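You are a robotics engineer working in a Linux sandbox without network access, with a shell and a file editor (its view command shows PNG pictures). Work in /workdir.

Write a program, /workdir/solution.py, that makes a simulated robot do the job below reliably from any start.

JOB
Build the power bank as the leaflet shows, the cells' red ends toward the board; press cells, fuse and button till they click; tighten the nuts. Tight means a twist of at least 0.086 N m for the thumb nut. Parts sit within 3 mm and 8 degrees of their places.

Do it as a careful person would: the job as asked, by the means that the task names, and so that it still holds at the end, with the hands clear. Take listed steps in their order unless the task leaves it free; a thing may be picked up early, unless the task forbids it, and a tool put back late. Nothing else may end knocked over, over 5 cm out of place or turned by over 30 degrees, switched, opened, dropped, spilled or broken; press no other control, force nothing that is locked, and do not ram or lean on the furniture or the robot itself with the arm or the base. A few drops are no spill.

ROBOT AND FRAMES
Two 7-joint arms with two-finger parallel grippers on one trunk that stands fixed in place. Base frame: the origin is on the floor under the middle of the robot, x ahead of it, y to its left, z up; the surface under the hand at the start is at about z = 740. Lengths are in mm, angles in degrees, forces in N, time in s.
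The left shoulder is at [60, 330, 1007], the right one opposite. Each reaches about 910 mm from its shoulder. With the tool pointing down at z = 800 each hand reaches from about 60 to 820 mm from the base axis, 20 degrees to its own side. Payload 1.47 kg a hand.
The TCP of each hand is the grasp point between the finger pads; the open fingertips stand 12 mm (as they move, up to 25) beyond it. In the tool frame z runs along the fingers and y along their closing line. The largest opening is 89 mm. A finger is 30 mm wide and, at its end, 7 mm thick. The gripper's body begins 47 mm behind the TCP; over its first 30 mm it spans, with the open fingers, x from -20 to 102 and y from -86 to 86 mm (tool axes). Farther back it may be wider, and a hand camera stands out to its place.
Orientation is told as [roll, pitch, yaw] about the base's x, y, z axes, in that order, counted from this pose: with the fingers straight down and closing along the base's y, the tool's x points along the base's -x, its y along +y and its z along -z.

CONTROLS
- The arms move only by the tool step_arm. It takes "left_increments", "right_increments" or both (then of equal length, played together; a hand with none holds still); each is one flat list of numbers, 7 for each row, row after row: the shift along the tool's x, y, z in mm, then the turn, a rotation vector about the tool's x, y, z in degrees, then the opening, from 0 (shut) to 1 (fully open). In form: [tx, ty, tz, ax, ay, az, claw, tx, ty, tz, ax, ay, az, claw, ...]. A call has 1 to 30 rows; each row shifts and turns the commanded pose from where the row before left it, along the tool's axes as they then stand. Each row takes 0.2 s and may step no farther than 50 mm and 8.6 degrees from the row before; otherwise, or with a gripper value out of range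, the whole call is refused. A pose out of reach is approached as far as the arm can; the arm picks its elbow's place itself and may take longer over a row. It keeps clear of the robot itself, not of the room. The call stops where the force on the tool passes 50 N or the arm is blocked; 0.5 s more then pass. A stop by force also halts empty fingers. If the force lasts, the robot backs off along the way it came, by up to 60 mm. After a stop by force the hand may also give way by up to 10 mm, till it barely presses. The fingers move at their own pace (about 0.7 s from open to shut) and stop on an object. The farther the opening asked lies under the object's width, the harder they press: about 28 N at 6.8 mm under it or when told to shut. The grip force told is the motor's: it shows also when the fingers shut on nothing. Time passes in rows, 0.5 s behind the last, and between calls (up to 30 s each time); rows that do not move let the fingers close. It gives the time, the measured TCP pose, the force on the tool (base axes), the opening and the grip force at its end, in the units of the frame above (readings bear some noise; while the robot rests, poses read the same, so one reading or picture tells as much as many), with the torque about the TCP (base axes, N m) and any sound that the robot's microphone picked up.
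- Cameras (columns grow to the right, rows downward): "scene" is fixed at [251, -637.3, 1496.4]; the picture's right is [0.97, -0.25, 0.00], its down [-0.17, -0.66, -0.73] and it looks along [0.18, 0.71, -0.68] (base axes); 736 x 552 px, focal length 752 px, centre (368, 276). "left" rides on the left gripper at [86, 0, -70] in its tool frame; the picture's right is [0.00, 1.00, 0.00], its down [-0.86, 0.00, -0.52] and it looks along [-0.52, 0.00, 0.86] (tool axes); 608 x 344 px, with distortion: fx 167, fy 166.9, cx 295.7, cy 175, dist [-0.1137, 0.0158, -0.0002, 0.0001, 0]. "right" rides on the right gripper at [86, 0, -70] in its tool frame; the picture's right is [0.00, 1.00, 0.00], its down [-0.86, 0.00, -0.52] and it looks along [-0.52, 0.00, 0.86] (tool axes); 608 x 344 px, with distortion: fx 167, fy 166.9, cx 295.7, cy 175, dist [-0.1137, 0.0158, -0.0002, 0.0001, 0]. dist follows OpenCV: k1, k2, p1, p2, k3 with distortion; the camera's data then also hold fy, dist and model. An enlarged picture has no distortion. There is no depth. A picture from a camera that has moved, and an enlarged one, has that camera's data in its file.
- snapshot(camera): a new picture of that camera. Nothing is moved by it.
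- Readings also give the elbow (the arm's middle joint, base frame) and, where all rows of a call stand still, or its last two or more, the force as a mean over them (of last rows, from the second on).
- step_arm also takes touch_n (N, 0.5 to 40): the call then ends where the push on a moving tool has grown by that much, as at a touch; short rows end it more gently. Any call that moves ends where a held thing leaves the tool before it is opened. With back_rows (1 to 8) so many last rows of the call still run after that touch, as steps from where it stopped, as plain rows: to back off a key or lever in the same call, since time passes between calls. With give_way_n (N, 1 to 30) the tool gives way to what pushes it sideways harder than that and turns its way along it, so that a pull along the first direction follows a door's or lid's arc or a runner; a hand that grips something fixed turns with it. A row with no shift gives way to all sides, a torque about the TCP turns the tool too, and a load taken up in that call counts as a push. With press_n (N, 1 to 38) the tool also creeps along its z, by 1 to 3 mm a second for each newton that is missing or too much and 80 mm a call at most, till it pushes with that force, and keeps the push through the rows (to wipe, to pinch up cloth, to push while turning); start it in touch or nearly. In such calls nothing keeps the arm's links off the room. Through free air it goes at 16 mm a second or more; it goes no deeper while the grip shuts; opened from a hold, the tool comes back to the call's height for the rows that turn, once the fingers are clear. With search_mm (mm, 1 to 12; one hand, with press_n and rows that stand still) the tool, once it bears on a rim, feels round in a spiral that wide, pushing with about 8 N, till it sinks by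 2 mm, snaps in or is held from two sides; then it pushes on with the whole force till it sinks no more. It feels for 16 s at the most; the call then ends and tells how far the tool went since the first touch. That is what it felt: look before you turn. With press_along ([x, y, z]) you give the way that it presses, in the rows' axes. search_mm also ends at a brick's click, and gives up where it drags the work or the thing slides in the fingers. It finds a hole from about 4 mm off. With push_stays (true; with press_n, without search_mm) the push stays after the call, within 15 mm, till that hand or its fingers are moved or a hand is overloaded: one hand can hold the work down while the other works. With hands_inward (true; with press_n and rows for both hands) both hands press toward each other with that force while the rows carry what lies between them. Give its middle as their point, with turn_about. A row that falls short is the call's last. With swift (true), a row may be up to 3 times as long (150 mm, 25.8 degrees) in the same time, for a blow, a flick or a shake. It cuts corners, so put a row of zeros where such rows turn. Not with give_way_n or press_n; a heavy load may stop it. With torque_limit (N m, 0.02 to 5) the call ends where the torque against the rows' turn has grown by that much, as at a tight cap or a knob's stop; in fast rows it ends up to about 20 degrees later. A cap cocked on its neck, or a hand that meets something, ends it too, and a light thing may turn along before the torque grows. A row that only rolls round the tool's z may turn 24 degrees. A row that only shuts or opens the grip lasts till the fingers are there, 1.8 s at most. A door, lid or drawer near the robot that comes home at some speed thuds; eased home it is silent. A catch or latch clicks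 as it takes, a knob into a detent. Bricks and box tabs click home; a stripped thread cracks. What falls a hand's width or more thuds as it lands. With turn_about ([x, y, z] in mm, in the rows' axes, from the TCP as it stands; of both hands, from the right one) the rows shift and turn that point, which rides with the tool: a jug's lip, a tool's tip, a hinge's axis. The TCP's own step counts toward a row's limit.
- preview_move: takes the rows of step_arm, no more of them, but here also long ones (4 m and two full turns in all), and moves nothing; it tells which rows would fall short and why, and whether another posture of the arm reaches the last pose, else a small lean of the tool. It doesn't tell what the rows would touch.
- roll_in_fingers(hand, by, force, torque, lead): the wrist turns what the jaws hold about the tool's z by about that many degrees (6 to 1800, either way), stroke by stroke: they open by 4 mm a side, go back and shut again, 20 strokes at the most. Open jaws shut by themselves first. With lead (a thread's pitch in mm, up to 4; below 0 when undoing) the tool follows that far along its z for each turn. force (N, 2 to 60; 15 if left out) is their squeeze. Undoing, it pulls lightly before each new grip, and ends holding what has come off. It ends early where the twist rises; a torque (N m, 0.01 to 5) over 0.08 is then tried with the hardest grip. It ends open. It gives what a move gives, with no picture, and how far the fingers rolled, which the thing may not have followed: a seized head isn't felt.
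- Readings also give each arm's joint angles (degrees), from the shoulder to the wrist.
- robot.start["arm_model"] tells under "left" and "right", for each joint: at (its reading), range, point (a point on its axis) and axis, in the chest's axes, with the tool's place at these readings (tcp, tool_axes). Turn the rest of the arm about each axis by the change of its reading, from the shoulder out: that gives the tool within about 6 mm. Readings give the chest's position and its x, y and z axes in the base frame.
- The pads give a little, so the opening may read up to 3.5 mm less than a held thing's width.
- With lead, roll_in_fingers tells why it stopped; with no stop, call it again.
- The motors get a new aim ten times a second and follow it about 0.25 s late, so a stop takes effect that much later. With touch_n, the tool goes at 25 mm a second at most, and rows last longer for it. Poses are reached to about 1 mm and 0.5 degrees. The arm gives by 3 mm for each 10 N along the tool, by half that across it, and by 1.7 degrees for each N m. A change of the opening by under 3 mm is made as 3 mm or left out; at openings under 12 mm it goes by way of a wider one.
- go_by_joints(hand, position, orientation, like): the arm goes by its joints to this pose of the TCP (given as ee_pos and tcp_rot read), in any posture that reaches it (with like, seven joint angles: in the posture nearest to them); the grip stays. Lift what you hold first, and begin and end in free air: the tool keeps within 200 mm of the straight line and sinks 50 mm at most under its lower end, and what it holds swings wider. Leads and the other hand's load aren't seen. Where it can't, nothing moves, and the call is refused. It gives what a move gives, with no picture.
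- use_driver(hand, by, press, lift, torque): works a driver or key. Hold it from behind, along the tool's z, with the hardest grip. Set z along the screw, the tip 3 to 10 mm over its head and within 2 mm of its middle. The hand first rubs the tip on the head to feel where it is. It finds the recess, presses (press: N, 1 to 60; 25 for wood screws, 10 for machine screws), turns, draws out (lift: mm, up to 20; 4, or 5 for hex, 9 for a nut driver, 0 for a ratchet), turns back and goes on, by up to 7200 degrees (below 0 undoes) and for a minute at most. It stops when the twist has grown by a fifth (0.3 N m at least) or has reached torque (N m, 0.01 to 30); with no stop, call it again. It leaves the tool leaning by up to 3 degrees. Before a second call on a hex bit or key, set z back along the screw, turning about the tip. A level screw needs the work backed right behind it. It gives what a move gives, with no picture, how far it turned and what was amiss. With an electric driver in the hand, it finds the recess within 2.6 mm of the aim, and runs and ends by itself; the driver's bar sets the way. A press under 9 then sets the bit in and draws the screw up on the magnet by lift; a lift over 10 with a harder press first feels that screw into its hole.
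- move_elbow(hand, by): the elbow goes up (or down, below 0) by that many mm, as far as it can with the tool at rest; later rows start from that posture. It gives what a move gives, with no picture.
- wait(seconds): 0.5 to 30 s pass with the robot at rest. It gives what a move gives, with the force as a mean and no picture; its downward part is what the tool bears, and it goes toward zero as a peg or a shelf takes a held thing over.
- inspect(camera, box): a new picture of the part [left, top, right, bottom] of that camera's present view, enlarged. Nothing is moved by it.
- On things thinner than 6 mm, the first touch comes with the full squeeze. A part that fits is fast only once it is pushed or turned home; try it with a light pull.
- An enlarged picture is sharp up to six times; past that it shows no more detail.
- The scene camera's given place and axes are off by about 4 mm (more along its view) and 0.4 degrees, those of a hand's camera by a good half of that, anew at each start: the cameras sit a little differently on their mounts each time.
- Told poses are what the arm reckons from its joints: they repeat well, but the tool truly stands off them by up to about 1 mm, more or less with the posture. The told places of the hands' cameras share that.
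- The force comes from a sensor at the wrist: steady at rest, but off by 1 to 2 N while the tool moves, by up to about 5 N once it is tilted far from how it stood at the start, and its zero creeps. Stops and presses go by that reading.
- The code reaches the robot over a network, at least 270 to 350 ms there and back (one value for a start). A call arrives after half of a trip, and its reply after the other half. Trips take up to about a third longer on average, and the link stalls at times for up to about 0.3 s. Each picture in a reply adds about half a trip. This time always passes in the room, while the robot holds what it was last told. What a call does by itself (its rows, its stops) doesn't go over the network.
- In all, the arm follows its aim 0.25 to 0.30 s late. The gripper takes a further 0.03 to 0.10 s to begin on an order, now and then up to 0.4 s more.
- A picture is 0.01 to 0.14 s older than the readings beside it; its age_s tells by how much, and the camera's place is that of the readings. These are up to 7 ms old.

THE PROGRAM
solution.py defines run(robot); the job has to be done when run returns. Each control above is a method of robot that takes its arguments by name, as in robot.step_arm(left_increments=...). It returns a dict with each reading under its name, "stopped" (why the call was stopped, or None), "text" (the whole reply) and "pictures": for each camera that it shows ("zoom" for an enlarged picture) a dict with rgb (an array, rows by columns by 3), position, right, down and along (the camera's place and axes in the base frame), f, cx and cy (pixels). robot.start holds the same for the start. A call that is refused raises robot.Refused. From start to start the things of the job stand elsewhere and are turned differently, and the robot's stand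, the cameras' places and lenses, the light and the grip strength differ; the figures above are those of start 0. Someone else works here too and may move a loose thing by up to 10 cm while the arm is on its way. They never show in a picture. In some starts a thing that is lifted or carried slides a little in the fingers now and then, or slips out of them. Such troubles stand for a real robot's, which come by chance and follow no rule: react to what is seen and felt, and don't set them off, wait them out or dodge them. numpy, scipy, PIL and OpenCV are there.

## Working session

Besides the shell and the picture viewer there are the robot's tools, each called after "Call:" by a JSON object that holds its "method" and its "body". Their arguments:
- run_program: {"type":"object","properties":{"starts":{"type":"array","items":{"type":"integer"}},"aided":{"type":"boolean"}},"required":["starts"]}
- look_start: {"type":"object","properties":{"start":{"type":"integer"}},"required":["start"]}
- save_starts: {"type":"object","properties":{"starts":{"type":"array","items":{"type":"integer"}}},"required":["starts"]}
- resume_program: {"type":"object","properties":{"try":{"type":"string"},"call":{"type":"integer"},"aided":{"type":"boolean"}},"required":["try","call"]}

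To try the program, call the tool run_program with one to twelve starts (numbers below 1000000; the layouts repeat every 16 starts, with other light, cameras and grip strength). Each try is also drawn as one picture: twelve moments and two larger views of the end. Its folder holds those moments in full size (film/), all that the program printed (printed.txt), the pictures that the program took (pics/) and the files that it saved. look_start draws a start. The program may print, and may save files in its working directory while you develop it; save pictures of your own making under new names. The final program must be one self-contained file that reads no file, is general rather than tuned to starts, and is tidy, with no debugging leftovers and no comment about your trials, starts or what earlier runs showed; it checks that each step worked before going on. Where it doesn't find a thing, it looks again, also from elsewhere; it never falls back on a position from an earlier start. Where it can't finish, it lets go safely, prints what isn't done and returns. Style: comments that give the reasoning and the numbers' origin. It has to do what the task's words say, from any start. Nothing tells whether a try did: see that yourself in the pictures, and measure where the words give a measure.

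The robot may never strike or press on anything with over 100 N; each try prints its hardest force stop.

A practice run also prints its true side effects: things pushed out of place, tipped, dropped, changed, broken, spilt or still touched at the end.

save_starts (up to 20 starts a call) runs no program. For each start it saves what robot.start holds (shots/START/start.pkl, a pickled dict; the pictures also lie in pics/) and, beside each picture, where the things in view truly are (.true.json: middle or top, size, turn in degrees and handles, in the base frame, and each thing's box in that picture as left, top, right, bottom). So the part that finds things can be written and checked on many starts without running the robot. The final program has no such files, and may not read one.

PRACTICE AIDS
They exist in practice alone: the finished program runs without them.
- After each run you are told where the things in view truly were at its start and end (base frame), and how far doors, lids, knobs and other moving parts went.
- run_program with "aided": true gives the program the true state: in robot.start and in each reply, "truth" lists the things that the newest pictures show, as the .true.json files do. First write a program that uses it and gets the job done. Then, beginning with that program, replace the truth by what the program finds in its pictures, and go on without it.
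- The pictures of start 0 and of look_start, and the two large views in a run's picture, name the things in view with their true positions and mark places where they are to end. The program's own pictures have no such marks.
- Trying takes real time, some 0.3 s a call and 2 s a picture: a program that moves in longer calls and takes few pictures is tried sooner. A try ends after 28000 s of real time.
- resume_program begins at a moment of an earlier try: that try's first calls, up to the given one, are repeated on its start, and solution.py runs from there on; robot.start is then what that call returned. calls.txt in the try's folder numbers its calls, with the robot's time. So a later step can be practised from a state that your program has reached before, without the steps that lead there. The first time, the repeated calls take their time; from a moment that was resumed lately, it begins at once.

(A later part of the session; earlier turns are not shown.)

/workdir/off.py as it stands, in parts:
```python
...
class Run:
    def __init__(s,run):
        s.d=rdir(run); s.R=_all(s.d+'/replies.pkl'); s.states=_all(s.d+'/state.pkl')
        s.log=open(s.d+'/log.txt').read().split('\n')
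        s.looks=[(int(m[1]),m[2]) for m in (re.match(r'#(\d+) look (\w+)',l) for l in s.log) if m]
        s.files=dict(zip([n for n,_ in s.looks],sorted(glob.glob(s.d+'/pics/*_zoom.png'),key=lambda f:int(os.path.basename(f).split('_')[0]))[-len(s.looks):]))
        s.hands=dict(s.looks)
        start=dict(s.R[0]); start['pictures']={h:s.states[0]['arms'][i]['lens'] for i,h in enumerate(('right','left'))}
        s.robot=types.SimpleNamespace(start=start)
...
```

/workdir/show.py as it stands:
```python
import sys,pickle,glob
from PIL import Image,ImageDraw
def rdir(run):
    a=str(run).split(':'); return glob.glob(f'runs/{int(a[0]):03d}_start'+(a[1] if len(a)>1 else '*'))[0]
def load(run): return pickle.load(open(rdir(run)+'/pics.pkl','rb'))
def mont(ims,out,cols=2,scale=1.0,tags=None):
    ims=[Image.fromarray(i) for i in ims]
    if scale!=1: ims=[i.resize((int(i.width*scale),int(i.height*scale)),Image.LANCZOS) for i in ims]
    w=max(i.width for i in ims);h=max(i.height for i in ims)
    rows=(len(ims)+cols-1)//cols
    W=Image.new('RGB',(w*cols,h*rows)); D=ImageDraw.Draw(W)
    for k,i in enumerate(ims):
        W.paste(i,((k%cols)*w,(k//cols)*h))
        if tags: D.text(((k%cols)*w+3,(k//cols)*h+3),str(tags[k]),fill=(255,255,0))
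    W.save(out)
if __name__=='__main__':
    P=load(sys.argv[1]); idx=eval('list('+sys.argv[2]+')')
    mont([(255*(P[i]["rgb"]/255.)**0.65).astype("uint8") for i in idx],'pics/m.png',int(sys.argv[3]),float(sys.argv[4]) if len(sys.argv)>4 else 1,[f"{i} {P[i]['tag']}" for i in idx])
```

Call:
{"method": "run_program", "body": {"starts": [80,81,82,83,84,85,86,87,88,89,90,91], "aided": false}}

```text
start 80: the program ran to its end; ended at 1777 s after 591 calls; force stops 0; side effects: none; picture: runs/037_start80/film.png
truly, at the start (base frame, mm): contact plate middle [278.0, 135.0, 755.0], turned -90.0 degrees; contact plate middle [278.0, 95.0, 755.0], turned -90.0 degrees; contact plate middle [278.0, 55.0, 755.0], turned -90.0 degrees; cell clamp middle [468.0, 178.0, 744.0], turned 154.0 degrees; cell clamp middle [498.0, -167.0, 744.0], turned 146.0 degrees; circuit board middle [386.0, -135.0, 750.0], turned -142.0 degrees; clear cover middle [523.0, 55.0, 756.0], turned -90.0 degrees; blue cell middle [610.0, 182.0, 749.0], turned -16.0 degrees; blue cell middle [385.0, 272.0, 754.0], turned 108.0 degrees; blue cell middle [224.0, 212.0, 749.0], turned 52.0 degrees; blue cell middle [308.0, 184.0, 749.0], turned -11.0 degrees; orange fuse middle [493.0, -107.0, 743.0], turned -41.0 degrees; red button cap middle [345.0, 64.0, 747.0], turned 132.0 degrees; thumb nut middle [320.0, -108.0, 745.0], turned 75.0 degrees; thumb nut middle [264.0, -138.0, 745.0], turned -120.0 degrees; thumb nut middle [262.0, -61.0, 745.0], turned -178.0 degrees
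truly, at the end (base frame, mm): contact plate middle [407.0, 10.0, 762.0], turned -90.0 degrees; contact plate middle [407.0, 150.0, 762.0], turned -90.0 degrees; contact plate middle [407.0, 80.0, 762.0], turned -90.0 degrees; cell clamp middle [407.0, 45.0, 772.0], turned 90.0 degrees; cell clamp middle [407.0, 115.0, 772.0], turned -90.0 degrees; circuit board middle [407.0, -19.0, 764.0], turned -90.0 degrees; clear cover middle [408.0, 56.0, 779.0], turned -90.0 degrees; blue cell middle [396.0, 45.0, 759.0], turned -90.0 degrees; blue cell middle [419.0, 115.0, 759.0], turned -90.0 degrees; blue cell middle [396.0, 115.0, 759.0], turned -90.0 degrees; blue cell middle [419.0, 45.0, 759.0], turned -90.0 degrees; orange fuse middle [424.0, -19.0, 766.0], turned -90.0 degrees; red button cap middle [407.0, -19.0, 776.0], turned -170.0 degrees; thumb nut middle [388.0, 160.0, 787.0], turned -163.0 degrees; thumb nut middle [427.0, -48.0, 787.0], turned -1.0 degrees; thumb nut middle [427.0, 160.0, 787.0], turned -54.0 degrees
contact plate: it slipped out of the fingers
contact plate: the fingers did not close on it as they should
cell: it slipped out of the fingers
button cap: it slipped out of the fingers
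The power bank is built.

start 81: the program ran to its end; ended at 1537 s after 500 calls; force stops 0; side effects: none; picture: runs/037_start81/film.png
truly, at the start (base frame, mm): contact plate middle [428.0, -15.0, 755.0], turned -90.0 degrees; contact plate middle [428.0, -55.0, 755.0], turned -90.0 degrees; contact plate middle [428.0, -95.0, 755.0], turned -90.0 degrees; cell clamp middle [468.0, -259.0, 744.0], turned 123.0 degrees; cell clamp middle [355.0, -194.0, 744.0], turned 7.0 degrees; circuit board middle [747.0, -258.0, 750.0], turned 26.0 degrees; clear cover middle [673.0, -95.0, 756.0], turned -90.0 degrees; blue cell middle [693.0, 92.0, 749.0], turned 99.0 degrees; blue cell middle [490.0, -55.0, 749.0], turned 80.0 degrees; blue cell middle [530.0, 53.0, 751.0], turned -154.0 degrees; blue cell middle [384.0, 110.0, 749.0], turned -78.0 degrees; orange fuse middle [630.0, -92.0, 743.0], turned 87.0 degrees; red button cap middle [550.0, -305.0, 746.0], turned -113.0 degrees; thumb nut middle [649.0, -225.0, 745.0], turned 90.0 degrees; thumb nut middle [620.0, -340.0, 745.0], turned -78.0 degrees; thumb nut middle [355.0, 0.0, 745.0], turned -25.0 degrees
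truly, at the end (base frame, mm): contact plate middle [558.0, -140.0, 762.0], turned -90.0 degrees; contact plate middle [557.0, -70.0, 762.0], turned -90.0 degrees; contact plate middle [557.0, 0.0, 762.0], turned -90.0 degrees; cell clamp middle [558.0, -105.0, 772.0], turned 90.0 degrees; cell clamp middle [558.0, -35.0, 772.0], turned 90.0 degrees; clear cover middle [558.0, -95.0, 779.0], turned -90.0 degrees; blue cell middle [546.0, -35.0, 759.0], turned -90.0 degrees; blue cell middle [569.0, -105.0, 759.0], turned -90.0 degrees; blue cell middle [569.0, -35.0, 759.0], turned -90.0 degrees; blue cell middle [546.0, -105.0, 759.0], turned -90.0 degrees; red button cap middle [557.0, -169.0, 776.0], turned 22.0 degrees; thumb nut middle [577.0, 10.0, 787.0], turned -165.0 degrees; thumb nut middle [538.0, 10.0, 787.0], turned -33.0 degrees; thumb nut middle [577.0, -198.0, 787.0], turned 41.0 degrees; thumb nut middle [538.0, -198.0, 787.0], turned -155.0 degrees; cup stand middle [423.0, -488.0, 746.0], turned -90.0 degrees
The power bank is built.

start 82: the program ran to its end; ended at 1465 s after 474 calls; force stops 0; side effects: none; picture: runs/037_start82/film.png
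truly, at the start (base frame, mm): contact plate middle [378.0, 85.0, 755.0], turned -90.0 degrees; contact plate middle [378.0, 45.0, 755.0], turned -90.0 degrees; contact plate middle [378.0, 5.0, 755.0], turned -90.0 degrees; cell clamp middle [538.0, -150.0, 744.0], turned -114.0 degrees; cell clamp middle [368.0, -191.0, 744.0], turned 167.0 degrees; circuit board middle [397.0, -118.0, 750.0], turned -30.0 degrees; clear cover middle [623.0, 5.0, 756.0], turned -90.0 degrees; blue cell middle [417.0, 144.0, 749.0], turned 33.0 degrees; blue cell middle [338.0, 211.0, 749.0], turned 18.0 degrees; blue cell middle [309.0, 95.0, 749.0], turned -108.0 degrees; blue cell middle [559.0, 205.0, 754.0], turned -90.0 degrees; orange fuse middle [325.0, -124.0, 743.0], turned 0.0 degrees; red button cap middle [608.0, -229.0, 746.0], turned -78.0 degrees; thumb nut middle [326.0, -221.0, 745.0], turned -25.0 degrees; thumb nut middle [515.0, -213.0, 745.0], turned -137.0 degrees; thumb nut middle [465.0, -243.0, 745.0], turned 91.0 degrees
truly, at the end (base frame, mm): contact plate middle [508.0, -41.0, 762.0], turned -90.0 degrees; contact plate middle [509.0, 29.0, 762.0], turned -90.0 degrees; contact plate middle [509.0, 98.0, 762.0], turned -90.0 degrees; cell clamp middle [509.0, 63.0, 772.0], turned -90.0 degrees; cell clamp middle [508.0, -6.0, 772.0], turned -90.0 degrees; circuit board middle [508.0, -70.0, 764.0], turned -90.0 degrees; clear cover middle [509.0, 4.0, 779.0], turned -90.0 degrees; blue cell middle [497.0, 64.0, 759.0], turned -90.0 degrees; blue cell middle [497.0, -6.0, 759.0], turned -90.0 degrees; blue cell middle [520.0, -6.0, 759.0], turned -90.0 degrees; blue cell middle [520.0, 64.0, 759.0], turned -90.0 degrees; orange fuse middle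 [525.0, -71.0, 766.0], turned -90.0 degrees; red button cap middle [508.0, -70.0, 776.0], turned -45.0 degrees; thumb nut middle [528.0, 109.0, 787.0], turned 99.0 degrees; thumb nut middle [489.0, 109.0, 787.0], turned -25.0 degrees; thumb nut middle [528.0, -99.0, 787.0], turned 169.0 degrees
The power bank is built.

start 83: the program ran to its end; ended at 1776 s after 762 calls; force stops 0; side effects: none; picture: runs/037_start83/film.png
truly, at the start (base frame, mm): contact plate middle [278.0, 35.0, 755.0], turned -90.0 degrees; contact plate middle [278.0, -5.0, 755.0], turned -90.0 degrees; contact plate middle [278.0, -45.0, 755.0], turned -90.0 degrees; cell clamp middle [224.0, 167.0, 744.0], turned -142.0 degrees; cell clamp middle [591.0, -187.0, 744.0], turned 66.0 degrees; circuit board middle [336.0, -274.0, 750.0], turned -107.0 degrees; clear cover middle [523.0, -45.0, 756.0], turned -90.0 degrees; blue cell middle [242.0, 84.0, 749.0], turned 176.0 degrees; blue cell middle [258.0, 154.0, 749.0], turned -110.0 degrees; blue cell middle [545.0, 131.0, 749.0], turned -69.0 degrees; blue cell middle [597.0, -97.0, 749.0], turned 39.0 degrees; orange fuse middle [329.0, -58.0, 743.0], turned -177.0 degrees; red button cap middle [329.0, -173.0, 746.0], turned -107.0 degrees; thumb nut middle [481.0, -47.0, 745.0], turned -143.0 degrees; thumb nut middle [290.0, -197.0, 745.0], turned 12.0 degrees; thumb nut middle [217.0, 14.0, 745.0], turned -157.0 degrees
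truly, at the end (base frame, mm): contact plate middle [408.0, -21.0, 762.0], turned -90.0 degrees; contact plate middle [408.0, -91.0, 762.0], turned 90.0 degrees; contact plate middle [394.0, -120.0, 760.0], turned 30.0 degrees; cell clamp middle [224.0, 167.0, 744.0], turned -142.0 degrees; cell clamp middle [591.0, -187.0, 744.0], turned 66.0 degrees; circuit board middle [423.0, -288.0, 750.0], turned -104.0 degrees; clear cover middle [523.0, -45.0, 756.0], turned -90.0 degrees; blue cell middle [242.0, 84.0, 749.0], turned 176.0 degrees; blue cell middle [258.0, 154.0, 749.0], turned -110.0 degrees; blue cell middle [545.0, 131.0, 749.0], turned -69.0 degrees; blue cell middle [597.0, -97.0, 749.0], turned 39.0 degrees; orange fuse middle [329.0, -58.0, 743.0], turned -177.0 degrees; red button cap middle [329.0, -173.0, 746.0], turned -107.0 degrees; thumb nut middle [481.0, -47.0, 745.0], turned -143.0 degrees; thumb nut middle [290.0, -197.0, 745.0], turned 12.0 degrees; thumb nut middle [217.0, 14.0, 745.0], turned -157.0 degrees
contact plate: it slipped out of the fingers
contact plate: it would not go into its seat
contact plate: it would not go into its seat
contact plate: it would not go into its seat
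contact plate: it would not go into its seat
contact plate: it would not go into its seat
contact plate: it would not go into its seat
contact plate: it would not go into its seat
contact plate: the fingers did not close on it as they should
contact plate: the fingers did not close on it as they should
Stopped: no contact plate was found.
Not done: contact plate, cell, cell, cell, cell, cell clamp, cell clamp, circuit board, fuse, button cap, cover, thumb nut, thumb nut, thumb nut, thumb nut.

start 84: the program ran to its end; ended at 1566 s after 504 calls; force stops 0; side effects: none; picture: runs/037_start84/film.png
truly, at the start (base frame, mm): contact plate middle [278.0, 35.0, 755.0], turned -90.0 degrees; contact plate middle [278.0, -5.0, 755.0], turned -90.0 degrees; contact plate middle [278.0, -45.0, 755.0], turned -90.0 degrees; cell clamp middle [423.0, -217.0, 744.0], turned 65.0 degrees; cell clamp middle [262.0, -150.0, 744.0], turned -5.0 degrees; circuit board middle [612.0, -193.0, 750.0], turned 39.0 degrees; clear cover middle [523.0, -45.0, 756.0], turned -90.0 degrees; blue cell middle [251.0, 93.0, 749.0], turned 178.0 degrees; blue cell middle [247.0, -236.0, 749.0], turned 27.0 degrees; blue cell middle [413.0, 155.0, 754.0], turned -90.0 degrees; blue cell middle [526.0, 130.0, 749.0], turned -51.0 degrees; orange fuse middle [387.0, -269.0, 743.0], turned 38.0 degrees; red button cap middle [463.0, -77.0, 746.0], turned -58.0 degrees; thumb nut middle [315.0, -225.0, 745.0], turned 150.0 degrees; thumb nut middle [540.0, -168.0, 745.0], turned 121.0 degrees; thumb nut middle [615.0, -131.0, 745.0], turned -92.0 degrees
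truly, at the end (base frame, mm): contact plate middle [409.0, -21.0, 762.0], turned -90.0 degrees; contact plate middle [409.0, -92.0, 762.0], turned -90.0 degrees; contact plate middle [409.0, 49.0, 762.0], turned -90.0 degrees; cell clamp middle [409.0, -56.0, 772.0], turned 90.0 degrees; cell clamp middle [409.0, 14.0, 772.0], turned 90.0 degrees; circuit board middle [409.0, -120.0, 764.0], turned -90.0 degrees; clear cover middle [408.0, -45.0, 779.0], turned -90.0 degrees; blue cell middle [397.0, -56.0, 759.0], turned -89.0 degrees; blue cell middle [397.0, 14.0, 759.0], turned -90.0 degrees; blue cell middle [420.0, 14.0, 759.0], turned -90.0 degrees; blue cell middle [420.0, -56.0, 759.0], turned -90.0 degrees; orange fuse middle [426.0, -121.0, 767.0], turned -90.0 degrees; red button cap middle [409.0, -120.0, 776.0], turned 33.0 degrees; thumb nut middle [389.0, -149.0, 787.0], turned -125.0 degrees; thumb nut middle [389.0, 59.0, 787.0], turned -106.0 degrees; thumb nut middle [428.0, -149.0, 787.0], turned -27.0 degrees
fuse: it slipped out of the fingers
The power bank is built.

start 85: the program ran to its end; ended at 1651 s after 554 calls; force stops 0; side effects: none; picture: runs/037_start85/film.png
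truly, at the start (base frame, mm): contact plate middle [278.0, 135.0, 755.0], turned -90.0 degrees; contact plate middle [278.0, 95.0, 755.0], turned -90.0 degrees; contact plate middle [278.0, 55.0, 755.0], turned -90.0 degrees; cell clamp middle [588.0, 70.0, 744.0], turned 172.0 degrees; cell clamp middle [622.0, -13.0, 744.0], turned 92.0 degrees; circuit board middle [334.0, -156.0, 750.0], turned 110.0 degrees; clear cover middle [523.0, 55.0, 756.0], turned -90.0 degrees; blue cell middle [571.0, 230.0, 749.0], turned -60.0 degrees; blue cell middle [365.0, 255.0, 754.0], turned -90.0 degrees; blue cell middle [413.0, 255.0, 754.0], turned -90.0 degrees; blue cell middle [242.0, 238.0, 749.0], turned -84.0 degrees; orange fuse middle [540.0, -175.0, 743.0], turned 12.0 degrees; red button cap middle [295.0, -29.0, 746.0], turned -42.0 degrees; thumb nut middle [318.0, -80.0, 745.0], turned -86.0 degrees; thumb nut middle [472.0, -1.0, 745.0], turned 137.0 degrees; thumb nut middle [338.0, 121.0, 745.0], turned 88.0 degrees
truly, at the end (base frame, mm): contact plate middle [407.0, 10.0, 762.0], turned -90.0 degrees; contact plate middle [407.0, 150.0, 762.0], turned -90.0 degrees; contact plate middle [407.0, 80.0, 762.0], turned -90.0 degrees; cell clamp middle [407.0, 114.0, 772.0], turned -90.0 degrees; cell clamp middle [407.0, 44.0, 772.0], turned -90.0 degrees; circuit board middle [407.0, -19.0, 764.0], turned -90.0 degrees; clear cover middle [407.0, 55.0, 779.0], turned -90.0 degrees; blue cell middle [396.0, 45.0, 759.0], turned -90.0 degrees; blue cell middle [396.0, 115.0, 759.0], turned -90.0 degrees; blue cell middle [419.0, 115.0, 759.0], turned -90.0 degrees; blue cell middle [419.0, 45.0, 759.0], turned -90.0 degrees; orange fuse middle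 [424.0, -20.0, 766.0], turned -90.0 degrees; red button cap middle [407.0, -19.0, 776.0], turned -46.0 degrees; thumb nut middle [427.0, 160.0, 787.0], turned 22.0 degrees; thumb nut middle [388.0, 160.0, 787.0], turned -139.0 degrees; thumb nut middle [388.0, -48.0, 787.0], turned -151.0 degrees
contact plate: it slipped out of the fingers
The power bank is built.

start 86: the program ran to its end; ended at 1654 s after 541 calls; force stops 0; side effects: none; picture: runs/037_start86/film.png
truly, at the start (base frame, mm): contact plate middle [428.0, 85.0, 755.0], turned -90.0 degrees; contact plate middle [428.0, 45.0, 755.0], turned -90.0 degrees; contact plate middle [428.0, 5.0, 755.0], turned -90.0 degrees; cell clamp middle [488.0, 122.0, 744.0], turned -116.0 degrees; cell clamp middle [460.0, -66.0, 744.0], turned -110.0 degrees; circuit board middle [487.0, -201.0, 750.0], turned -157.0 degrees; clear cover middle [673.0, 5.0, 756.0], turned -90.0 degrees; blue cell middle [368.0, 137.0, 749.0], turned 86.0 degrees; blue cell middle [488.0, 20.0, 749.0], turned 60.0 degrees; blue cell middle [720.0, 165.0, 749.0], turned 19.0 degrees; blue cell middle [692.0, 222.0, 749.0], turned -156.0 degrees; orange fuse middle [736.0, -58.0, 743.0], turned 154.0 degrees; red button cap middle [696.0, -142.0, 746.0], turned 16.0 degrees; thumb nut middle [663.0, -198.0, 745.0], turned 171.0 degrees; thumb nut middle [555.0, -176.0, 745.0], turned -76.0 degrees; thumb nut middle [619.0, 120.0, 745.0], turned 19.0 degrees
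truly, at the end (base frame, mm): contact plate middle [557.0, -41.0, 762.0], turned -90.0 degrees; contact plate middle [558.0, 99.0, 762.0], turned -90.0 degrees; contact plate middle [558.0, 29.0, 762.0], turned -90.0 degrees; cell clamp middle [557.0, -6.0, 772.0], turned -90.0 degrees; cell clamp middle [558.0, 64.0, 772.0], turned -90.0 degrees; circuit board middle [558.0, -70.0, 764.0], turned -90.0 degrees; clear cover middle [558.0, 5.0, 779.0], turned -90.0 degrees; blue cell middle [546.0, 64.0, 759.0], turned -90.0 degrees; blue cell middle [569.0, 64.0, 759.0], turned -90.0 degrees; blue cell middle [546.0, -6.0, 759.0], turned -90.0 degrees; blue cell middle [569.0, -6.0, 759.0], turned -90.0 degrees; red button cap middle [558.0, -70.0, 776.0], turned 66.0 degrees; thumb nut middle [538.0, -99.0, 787.0], turned -80.0 degrees; thumb nut middle [538.0, 109.0, 787.0], turned 43.0 degrees; thumb nut middle [577.0, 109.0, 787.0], turned 87.0 degrees; thumb nut middle [577.0, -99.0, 787.0], turned 97.0 degrees
contact plate: it slipped out of the fingers
fuse: it slipped out of the fingers
The power bank is built.

start 87: the program ran to its end; ended at 1507 s after 493 calls; force stops 0; side effects: none; picture: runs/037_start87/film.png
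truly, at the start (base frame, mm): contact plate middle [428.0, 85.0, 755.0], turned -90.0 degrees; contact plate middle [428.0, 45.0, 755.0], turned -90.0 degrees; contact plate middle [428.0, 5.0, 755.0], turned -90.0 degrees; cell clamp middle [390.0, 218.0, 744.0], turned 28.0 degrees; cell clamp middle [499.0, -90.0, 744.0], turned -163.0 degrees; circuit board middle [468.0, -216.0, 750.0], turned -65.0 degrees; clear cover middle [673.0, 5.0, 756.0], turned -90.0 degrees; blue cell middle [394.0, 145.0, 749.0], turned -58.0 degrees; blue cell middle [710.0, 165.0, 749.0], turned 127.0 degrees; blue cell middle [482.0, 103.0, 749.0], turned -97.0 degrees; blue cell middle [615.0, -48.0, 749.0], turned 101.0 degrees; orange fuse middle [411.0, -208.0, 743.0], turned -6.0 degrees; red button cap middle [364.0, 57.0, 746.0], turned 10.0 degrees; thumb nut middle [529.0, -236.0, 745.0], turned 119.0 degrees; thumb nut middle [397.0, -66.0, 745.0], turned -114.0 degrees; thumb nut middle [391.0, -132.0, 745.0], turned -65.0 degrees
truly, at the end (base frame, mm): contact plate middle [558.0, -40.0, 762.0], turned -90.0 degrees; contact plate middle [558.0, 30.0, 762.0], turned -90.0 degrees; contact plate middle [558.0, 99.0, 762.0], turned -90.0 degrees; cell clamp middle [558.0, -6.0, 772.0], turned 90.0 degrees; cell clamp middle [558.0, 64.0, 772.0], turned 90.0 degrees; circuit board middle [557.0, -69.0, 764.0], turned -90.0 degrees; clear cover middle [557.0, 5.0, 779.0], turned -90.0 degrees; blue cell middle [547.0, -5.0, 759.0], turned -90.0 degrees; blue cell middle [547.0, 65.0, 759.0], turned -90.0 degrees; blue cell middle [569.0, -5.0, 759.0], turned -90.0 degrees; blue cell middle [569.0, 65.0, 759.0], turned -90.0 degrees; orange fuse middle [574.0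, -71.0, 767.0], turned -90.0 degrees; red button cap middle [557.0, -69.0, 776.0], turned 32.0 degrees; thumb nut middle [577.0, -99.0, 787.0], turned -133.0 degrees; thumb nut middle [577.0, 109.0, 787.0], turned -5.0 degrees; thumb nut middle [538.0, 109.0, 787.0], turned 39.0 degrees
cell: it is no longer where it was
The power bank is built.

start 88: the program ran to its end; ended at 1522 s after 475 calls; force stops 0; side effects: none; picture: runs/037_start88/film.png
truly, at the start (base frame, mm): contact plate middle [328.0, 35.0, 755.0], turned -90.0 degrees; contact plate middle [328.0, -5.0, 755.0], turned -90.0 degrees; contact plate middle [328.0, -45.0, 755.0], turned -90.0 degrees; cell clamp middle [640.0, -138.0, 744.0], turned 7.0 degrees; cell clamp middle [275.0, -171.0, 744.0], turned 14.0 degrees; circuit board middle [364.0, -216.0, 750.0], turned 132.0 degrees; clear cover middle [573.0, -45.0, 756.0], turned -90.0 degrees; blue cell middle [290.0, 112.0, 749.0], turned 103.0 degrees; blue cell middle [311.0, -90.0, 749.0], turned 151.0 degrees; blue cell middle [608.0, 154.0, 749.0], turned -173.0 degrees; blue cell middle [638.0, 108.0, 749.0], turned 174.0 degrees; orange fuse middle [659.0, -25.0, 743.0], turned 105.0 degrees; red button cap middle [351.0, -150.0, 746.0], turned -21.0 degrees; thumb nut middle [470.0, -215.0, 745.0], turned -114.0 degrees; thumb nut middle [294.0, -241.0, 745.0], turned -77.0 degrees; thumb nut middle [387.0, 22.0, 745.0], turned 96.0 degrees
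truly, at the end (base frame, mm): contact plate middle [457.0, -90.0, 762.0], turned -90.0 degrees; contact plate middle [458.0, 49.0, 762.0], turned -90.0 degrees; contact plate middle [458.0, -20.0, 762.0], turned -90.0 degrees; cell clamp middle [458.0, 15.0, 772.0], turned -90.0 degrees; cell clamp middle [457.0, -55.0, 772.0], turned 90.0 degrees; circuit board middle [457.0, -119.0, 764.0], turned -90.0 degrees; clear cover middle [458.0, -44.0, 779.0], turned -90.0 degrees; blue cell middle [446.0, -55.0, 759.0], turned -90.0 degrees; blue cell middle [469.0, -55.0, 759.0], turned -90.0 degrees; blue cell middle [469.0, 14.0, 759.0], turned -90.0 degrees; blue cell middle [447.0, 14.0, 759.0], turned -90.0 degrees; red button cap middle [457.0, -119.0, 776.0], turned 31.0 degrees; thumb nut middle [438.0, -149.0, 787.0], turned -8.0 degrees; thumb nut middle [438.0, 59.0, 787.0], turned 56.0 degrees; thumb nut middle [477.0, 59.0, 787.0], turned -154.0 degrees; thumb nut middle [477.0, -149.0, 787.0], turned -78.0 degrees
fuse: it did not click
The power bank is built.

start 89: the program ran to its end; ended at 1619 s after 519 calls; force stops 0; side effects: none; picture: runs/037_start89/film.png
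truly, at the start (base frame, mm): contact plate middle [328.0, 135.0, 755.0], turned -90.0 degrees; contact plate middle [328.0, 95.0, 755.0], turned -90.0 degrees; contact plate middle [328.0, 55.0, 755.0], turned -90.0 degrees; cell clamp middle [655.0, 15.0, 744.0], turned -23.0 degrees; cell clamp middle [379.0, 10.0, 744.0], turned 36.0 degrees; circuit board middle [311.0, -118.0, 750.0], turned 119.0 degrees; clear cover middle [573.0, 55.0, 756.0], turned -90.0 degrees; blue cell middle [340.0, -48.0, 749.0], turned 180.0 degrees; blue cell middle [313.0, 253.0, 749.0], turned -91.0 degrees; blue cell middle [630.0, 140.0, 749.0], turned -82.0 degrees; blue cell middle [615.0, 232.0, 749.0], turned -24.0 degrees; orange fuse middle [548.0, -90.0, 743.0], turned -21.0 degrees; red button cap middle [400.0, -181.0, 746.0], turned -40.0 degrees; thumb nut middle [378.0, 101.0, 745.0], turned -30.0 degrees; thumb nut middle [263.0, 80.0, 745.0], turned -120.0 degrees; thumb nut middle [374.0, 177.0, 745.0], turned 74.0 degrees
truly, at the end (base frame, mm): contact plate middle [458.0, 9.0, 762.0], turned -90.0 degrees; contact plate middle [458.0, 79.0, 762.0], turned -90.0 degrees; contact plate middle [458.0, 149.0, 762.0], turned -90.0 degrees; cell clamp middle [458.0, 114.0, 772.0], turned -90.0 degrees; cell clamp middle [457.0, 44.0, 772.0], turned 90.0 degrees; circuit board middle [458.0, -20.0, 764.0], turned -90.0 degrees; clear cover middle [457.0, 54.0, 779.0], turned -90.0 degrees; blue cell middle [446.0, 44.0, 759.0], turned -90.0 degrees; blue cell middle [446.0, 114.0, 759.0], turned -89.0 degrees; blue cell middle [469.0, 114.0, 759.0], turned -90.0 degrees; blue cell middle [469.0, 44.0, 759.0], turned -90.0 degrees; orange fuse middle [475.0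, -21.0, 766.0], turned -90.0 degrees; red button cap middle [458.0, -20.0, 776.0], turned -44.0 degrees; thumb nut middle [438.0, -49.0, 787.0], turned 27.0 degrees; thumb nut middle [438.0, 159.0, 787.0], turned -23.0 degrees; thumb nut middle [477.0, -49.0, 787.0], turned 143.0 degrees
cell clamp: it is no longer where it was
fuse: it did not click
The power bank is built.

start 90: the program ran to its end; ended at 1597 s after 527 calls; force stops 0; side effects: none; picture: runs/037_start90/film.png
truly, at the start (base frame, mm): contact plate middle [378.0, 85.0, 755.0], turned -90.0 degrees; contact plate middle [378.0, 45.0, 755.0], turned -90.0 degrees; contact plate middle [378.0, 5.0, 755.0], turned -90.0 degrees; cell clamp middle [610.0, -180.0, 744.0], turned 91.0 degrees; cell clamp middle [439.0, 131.0, 744.0], turned 9.0 degrees; circuit board middle [484.0, -192.0, 750.0], turned -79.0 degrees; clear cover middle [623.0, 5.0, 756.0], turned -90.0 degrees; blue cell middle [330.0, -44.0, 749.0], turned -34.0 degrees; blue cell middle [698.0, -22.0, 749.0], turned -101.0 degrees; blue cell middle [343.0, 198.0, 749.0], turned -119.0 degrees; blue cell middle [595.0, 240.0, 752.0], turned -173.0 degrees; orange fuse middle [705.0, -182.0, 743.0], turned -66.0 degrees; red button cap middle [549.0, -162.0, 746.0], turned 143.0 degrees; thumb nut middle [306.0, 73.0, 745.0], turned -45.0 degrees; thumb nut middle [357.0, -126.0, 745.0], turned 171.0 degrees; thumb nut middle [590.0, -146.0, 745.0], turned 36.0 degrees
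truly, at the end (base frame, mm): contact plate middle [508.0, 29.0, 762.0], turned -90.0 degrees; contact plate middle [507.0, -41.0, 762.0], turned -90.0 degrees; contact plate middle [508.0, 99.0, 762.0], turned -90.0 degrees; cell clamp middle [508.0, 64.0, 772.0], turned 90.0 degrees; cell clamp middle [507.0, -6.0, 772.0], turned 90.0 degrees; circuit board middle [507.0, -70.0, 764.0], turned -90.0 degrees; clear cover middle [508.0, 4.0, 779.0], turned -90.0 degrees; blue cell middle [497.0, 64.0, 759.0], turned -90.0 degrees; blue cell middle [519.0, -6.0, 759.0], turned -90.0 degrees; blue cell middle [497.0, -6.0, 759.0], turned -90.0 degrees; blue cell middle [519.0, 64.0, 759.0], turned -90.0 degrees; red button cap middle [507.0, -70.0, 776.0], turned -46.0 degrees; thumb nut middle [489.0, 109.0, 787.0], turned 34.0 degrees; thumb nut middle [528.0, 109.0, 787.0], turned -79.0 degrees; thumb nut middle [488.0, -99.0, 787.0], turned 126.0 degrees; thumb nut middle [527.0, -99.0, 787.0], turned 85.0 degrees
fuse: the fingers did not close on it as they should
The power bank is built.

start 91: the program ran to its end; ended at 1476 s after 462 calls; force stops 0; side effects: none; picture: runs/037_start91/film.png
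truly, at the start (base frame, mm): contact plate middle [328.0, 185.0, 755.0], turned -90.0 degrees; contact plate middle [328.0, 145.0, 755.0], turned -90.0 degrees; contact plate middle [328.0, 105.0, 755.0], turned -90.0 degrees; cell clamp middle [382.0, -5.0, 744.0], turned 17.0 degrees; cell clamp middle [271.0, 249.0, 744.0], turned 18.0 degrees; circuit board middle [560.0, -64.0, 750.0], turned 97.0 degrees; clear cover middle [573.0, 105.0, 756.0], turned -90.0 degrees; blue cell middle [413.0, 276.0, 754.0], turned -95.0 degrees; blue cell middle [312.0, 262.0, 749.0], turned 50.0 degrees; blue cell middle [582.0, 330.0, 749.0], turned 175.0 degrees; blue cell middle [609.0, 285.0, 749.0], turned 1.0 degrees; orange fuse middle [298.0, 53.0, 743.0], turned 81.0 degrees; red button cap middle [442.0, -78.0, 746.0], turned -69.0 degrees; thumb nut middle [356.0, 60.0, 745.0], turned 104.0 degrees; thumb nut middle [589.0, -131.0, 745.0], turned 155.0 degrees; thumb nut middle [533.0, 134.0, 745.0], turned 172.0 degrees
truly, at the end (base frame, mm): contact plate middle [457.0, 59.0, 762.0], turned -90.0 degrees; contact plate middle [458.0, 199.0, 762.0], turned -90.0 degrees; contact plate middle [457.0, 129.0, 762.0], turned -90.0 degrees; cell clamp middle [457.0, 164.0, 772.0], turned -90.0 degrees; cell clamp middle [457.0, 94.0, 772.0], turned -90.0 degrees; circuit board middle [457.0, 30.0, 764.0], turned -90.0 degrees; clear cover middle [458.0, 104.0, 779.0], turned -90.0 degrees; blue cell middle [469.0, 164.0, 759.0], turned -90.0 degrees; blue cell middle [447.0, 164.0, 759.0], turned -90.0 degrees; blue cell middle [469.0, 94.0, 759.0], turned -90.0 degrees; blue cell middle [446.0, 94.0, 759.0], turned -90.0 degrees; orange fuse middle [474.0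, 30.0, 766.0], turned -90.0 degrees; red button cap middle [457.0, 30.0, 776.0], turned -31.0 degrees; thumb nut middle [438.0, 1.0, 787.0], turned -154.0 degrees; thumb nut middle [477.0, 1.0, 787.0], turned -87.0 degrees; thumb nut middle [438.0, 209.0, 787.0], turned -64.0 degrees
The power bank is built.
```

View /workdir/runs/037_start83/film.png

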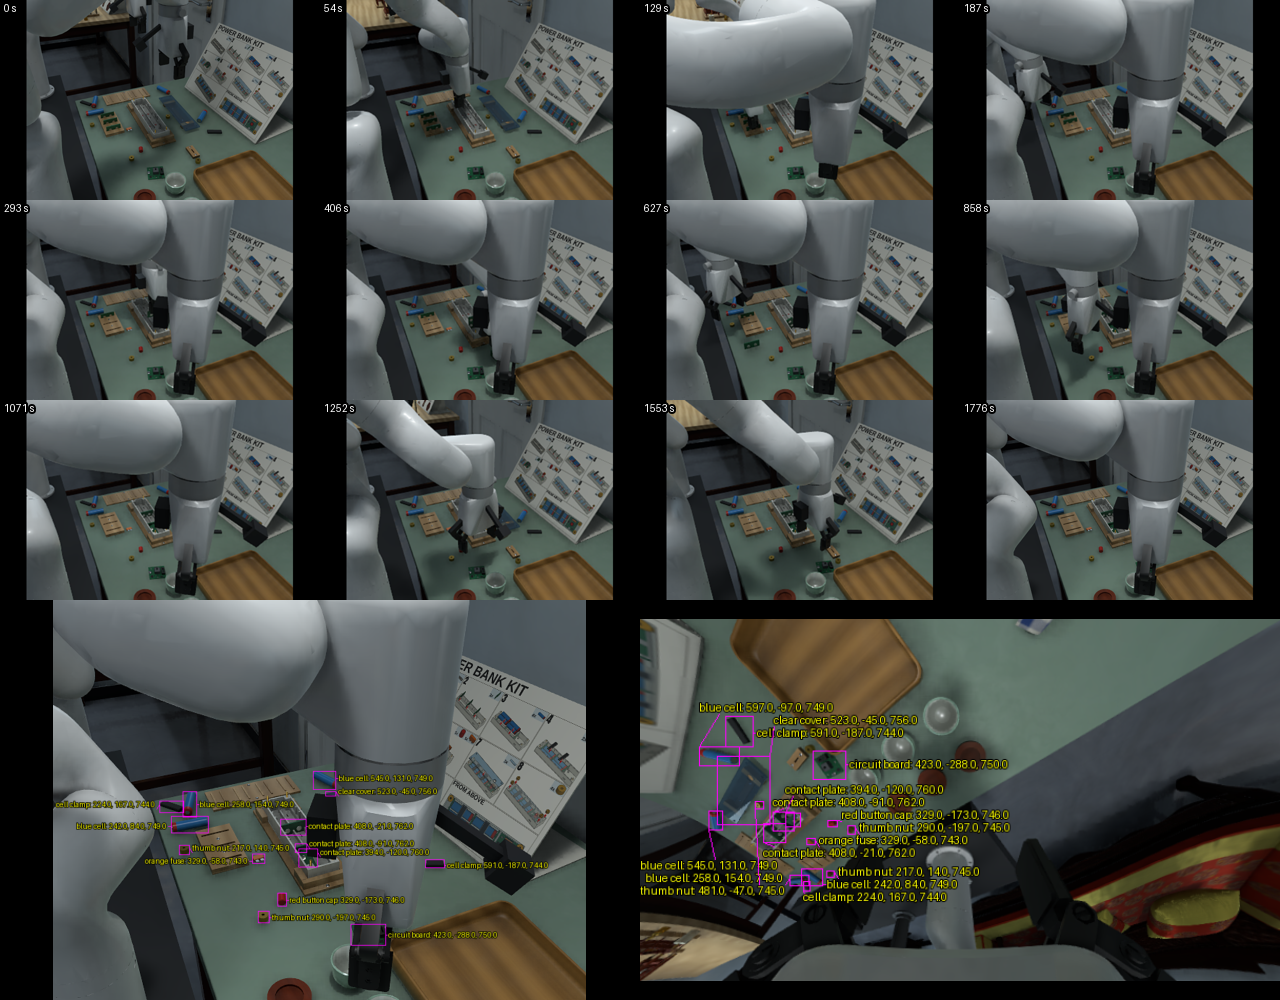

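```bash
cd /workdir; ls runs/037_start83 runs/037_start83/film; ls runs/037_start83/pics/*.png | wc -l;  ls runs/037_start83/pics/*.png | sed 's/.*\///' | tr '\n' ' ' | cut -c1-600; echo; awk '{printf "%s:%s:%s ", $1,$2,substr($4,1,1)}' runs/037_start83/calls.txt | cut -c1-3500
```

```text
runs/037_start83:
calls.txt
film
film.png
pics
printed.txt
solution.py

runs/037_start83/film:
00_0s.png
01_54s.png
02_129s.png
03_187s.png
04_293s.png
05_406s.png
06_627s.png
07_858s.png
08_1071s.png
09_1252s.png
10_1553s.png
11_1776s.png
275
000_left.png 000_right.png 000_scene.png 007_zoom.png 008_zoom.png 009_zoom.png 010_zoom.png 011_zoom.png 012_zoom.png 013_zoom.png 014_zoom.png 018_zoom.png 021_zoom.png 023_zoom.png 026_zoom.png 034_zoom.png 037_zoom.png 039_zoom.png 042_zoom.png 052_zoom.png 054_zoom.png 057_zoom.png 067_zoom.png 069_zoom.png 073_zoom.png 074_zoom.png 075_zoom.png 076_zoom.png 077_zoom.png 078_zoom.png 079_zoom.png 081_zoom.png 087_zoom.png 089_zoom.png 092_zoom.png 094_zoom.png 096_zoom.png 098_zoom.png 101_zoom.png 109_zoom.png 114_zoom.png 118_zoom.png 122_zoom.png 127_zoom.png 131_zoom.png 136_zoom.png 

1:3.4:s 2:9.1:s 3:11.1:g 4:14.6:s 5:15.0:i 6:15.5:i 7:16.1:i 8:16.6:i 9:17.2:i 10:17.8:i 11:18.3:i 12:18.9:i 13:24.5:s 14:27.4:s 15:27.8:i 16:31.2:s 17:31.6:i 18:35.1:s 19:35.5:i 20:39.0:s 21:39.4:i 22:53.8:s 23:57.0:s 24:58.1:s 25:63.5:s 26:68.1:s 27:68.4:i 28:71.9:s 29:72.2:i 30:75.7:s 31:76.1:i 32:79.5:s 33:80.1:i 34:96.8:s 35:100.2:g 36:103.8:s 37:107.0:s 38:108.2:s 39:115.3:s 40:115.7:i 41:117.6:s 42:117.9:i 43:122.9:s 44:123.2:i 45:125.0:s 46:128.1:s 47:129.4:s 48:130.9:s 49:132.4:s 50:133.9:s 51:136.3:s 52:136.6:i 53:138.6:s 54:138.9:i 55:145.8:s 56:150.1:s 57:150.5:i 58:151.0:i 59:151.6:i 60:152.1:i 61:152.7:i 62:153.2:i 63:153.8:i 64:154.3:i 65:161.7:s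 66:164.3:g 67:166.6:s 68:170.1:s 69:170.4:i 70:172.3:s 71:172.7:i 72:177.9:s 73:178.3:i 74:180.2:s 75:180.5:i 76:184.8:s 77:185.1:i 78:187.0:s 79:187.4:i 80:192.8:s 81:193.2:i 82:195.0:s 83:198.1:s 84:199.4:s 85:200.9:s 86:202.6:s 87:204.2:s 88:204.5:i 89:206.2:s 90:207.5:s 91:208.8:s 92:209.1:i 93:210.8:s 94:212.1:s 95:213.4:s 96:213.8:i 97:215.6:s 98:216.9:s 99:218.2:s 100:218.6:i 101:220.2:s 102:221.5:s 103:222.8:s 104:223.2:i 105:224.9:s 106:226.2:s 107:227.5:s 108:227.9:i 109:229.4:s 110:230.8:s 111:232.1:s 112:232.5:i 113:234.1:s 114:235.4:s 115:236.7:s 116:237.1:i 117:238.6:s 118:240.0:s 119:241.8:s 120:247.1:s 121:248.4:s 122:249.9:s 123:252.8:s 124:253.1:i 125:257.0:s 126:258.7:g 127:262.8:s 128:263.1:i 129:268.9:s 130:269.3:i 131:271.1:s 132:274.3:s 133:275.8:s 134:277.5:s 135:279.0:s 136:280.5:s 137:280.9:i 138:282.6:s 139:283.9:s 140:285.3:s 141:285.6:i 142:287.2:s 143:288.6:s 144:289.9:s 145:290.2:i 146:291.7:s 147:293.0:s 148:294.3:s 149:294.7:i 150:296.3:s 151:297.7:s 152:299.0:s 153:299.3:i 154:300.9:s 155:302.3:s 156:303.6:s 157:303.9:i 158:305.6:s 159:306.9:s 160:308.2:s 161:308.6:i 162:310.3:s 163:311.6:s 164:312.9:s 165:313.3:i 166:314.9:s 167:316.3:s 168:318.4:s 169:323.6:s 170:324.8:s 171:326.3:s 172:329.1:s 173:329.5:i 174:331.4:s 175:331.7:i 176:337.2:s 177:337.6:i 178:339.7:s 179:342.8:s 180:344.1:s 181:345.8:s 182:347.5:s 183:349.0:s 184:349.3:i 185:351.0:s 186:352.3:s 187:353.6:s 188:354.0:i 189:355.6:s 190:357.0:s 191:358.3:s 192:358.7:i 193:360.3:s 194:361.6:s 195:362.9:s 196:363.4:i 197:364.9:s 198:366.2:s 199:367.6:s 200:368.1:i 201:369.6:s 202:370.9:s 203:372.2:s 204:372.6:i 205:374.1:s 206:375.4:s 207:376.8:s 208:377.1:i 209:378.8:s 210:380.1:s 211:381.4:s 212:381.8:i 213:383.4:s 214:384.7:s 215:388.1:s 216:393.2:s 217:394.5:s 218:396.1:s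 219:398.1:s 220:398.4:i 221:400.3:s 222:400.7:i 223:406.0:s 224:406.3:i 225:408.2:s 226:411.4:s 227:412.9:s 228:414.6:s 229:417.9:s 230:419.4:s 231:419.9:i 232:421.6:s 233:423.0:s 234:424.3:s 235:424.6:i 236:426.3:s 237:427.5:s 238:428.9:s 239:429.2:i 240:430.9:s 241:432.2:s 242:433.6:s 243:433.9:i 244:435.6:s 245:436.9:s 246:438.2:s 247:438.6:i 248:440.3:s 249:441.6:s 250:442.9:s 251:443.2:i 252:444.9:s 253:446.3:s 254:447.6:s 255:447.9:i 256:449.6:s 257:450.9:s 258:452.2:s 259:452.6:i 260:454.3:s 261:455.7:s 262:459.5:s 263:464.0:s 264:465.3:s 265:466.7:s 266:471.8:s 267:472.1:i 268:474.0:s 269:474.4:i 270:480.2:s 271:480.6:i 272:482.6:s 273:485.7:s 274:487.0:s 275:488.5:s 276:491.9:s 277:493.4:s 278:493.8:i 279:495.4:s 280:497.4:s 281:498.5:s 282:499.8:s 283:500.2:i 284:501.9:s 285:503.7:s 286:504.9:s 287:506.2:s 288:506.6:i 289:508.3:s 290:510.2:s 291:511.3:s 292:512.6:s 293:512.9:i 294:514.5:s 295:516.5:s 296:517.6:s 297:518.9:s 298:519.2:i 299:520.9:s 300:522.7:s 301:523.8:s 302:525.2:s 303:525.5:i 304:527.
```

```bash
cd /workdir && cat > fm.py <<'E'
"""fm.py run 'list of calls' cols scale : montage of a run's zoom pictures by call number (inspect calls)"""
import sys,glob,os,cv2,numpy as np
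from show import rdir
d=rdir(sys.argv[1]); calls=[l.split() for l in open(d+'/calls.txt')]
ins=[int(c[0]) for c in calls if c[3]=='inspect']; tm={int(c[0]):c[1] for c in calls}
files=sorted(glob.glob(d+'/pics/*_zoom.png'),key=lambda f:int(os.path.basename(f).split('_')[0]))
F=dict(zip(ins,files)); want=eval(sys.argv[2]); want=[n for n in want if n in F]
cols=int(sys.argv[3]); s=float(sys.argv[4]); ims=[]
for n in want:
    im=cv2.imread(F[n]); im=(255*(im/255.)**.65).astype(np.uint8); im=cv2.resize(im,(int(608*s),int(344*s)),interpolation=cv2.INTER_AREA)
    cv2.putText(im,f'#{n} t{tm[n]}',(3,14),0,.5,(0,255,255)); ims.append(im)
while len(ims)%cols: ims.append(ims[0]*0)
cv2.imwrite('pics/m.png',np.vstack([np.hstack(ims[i:i+cols]) for i in range(0,len(ims),cols)])); print(len(ins),len(files),want)
E
python3 fm.py 37:83 '[40,42,44,52,54,69,71,73,75,77,79,81,88,92,96,116,124,128]' 3 0.8
```

```text
272 272 [40, 42, 44, 52, 54, 69, 71, 73, 75, 77, 79, 81, 88, 92, 96, 116, 124, 128]
```

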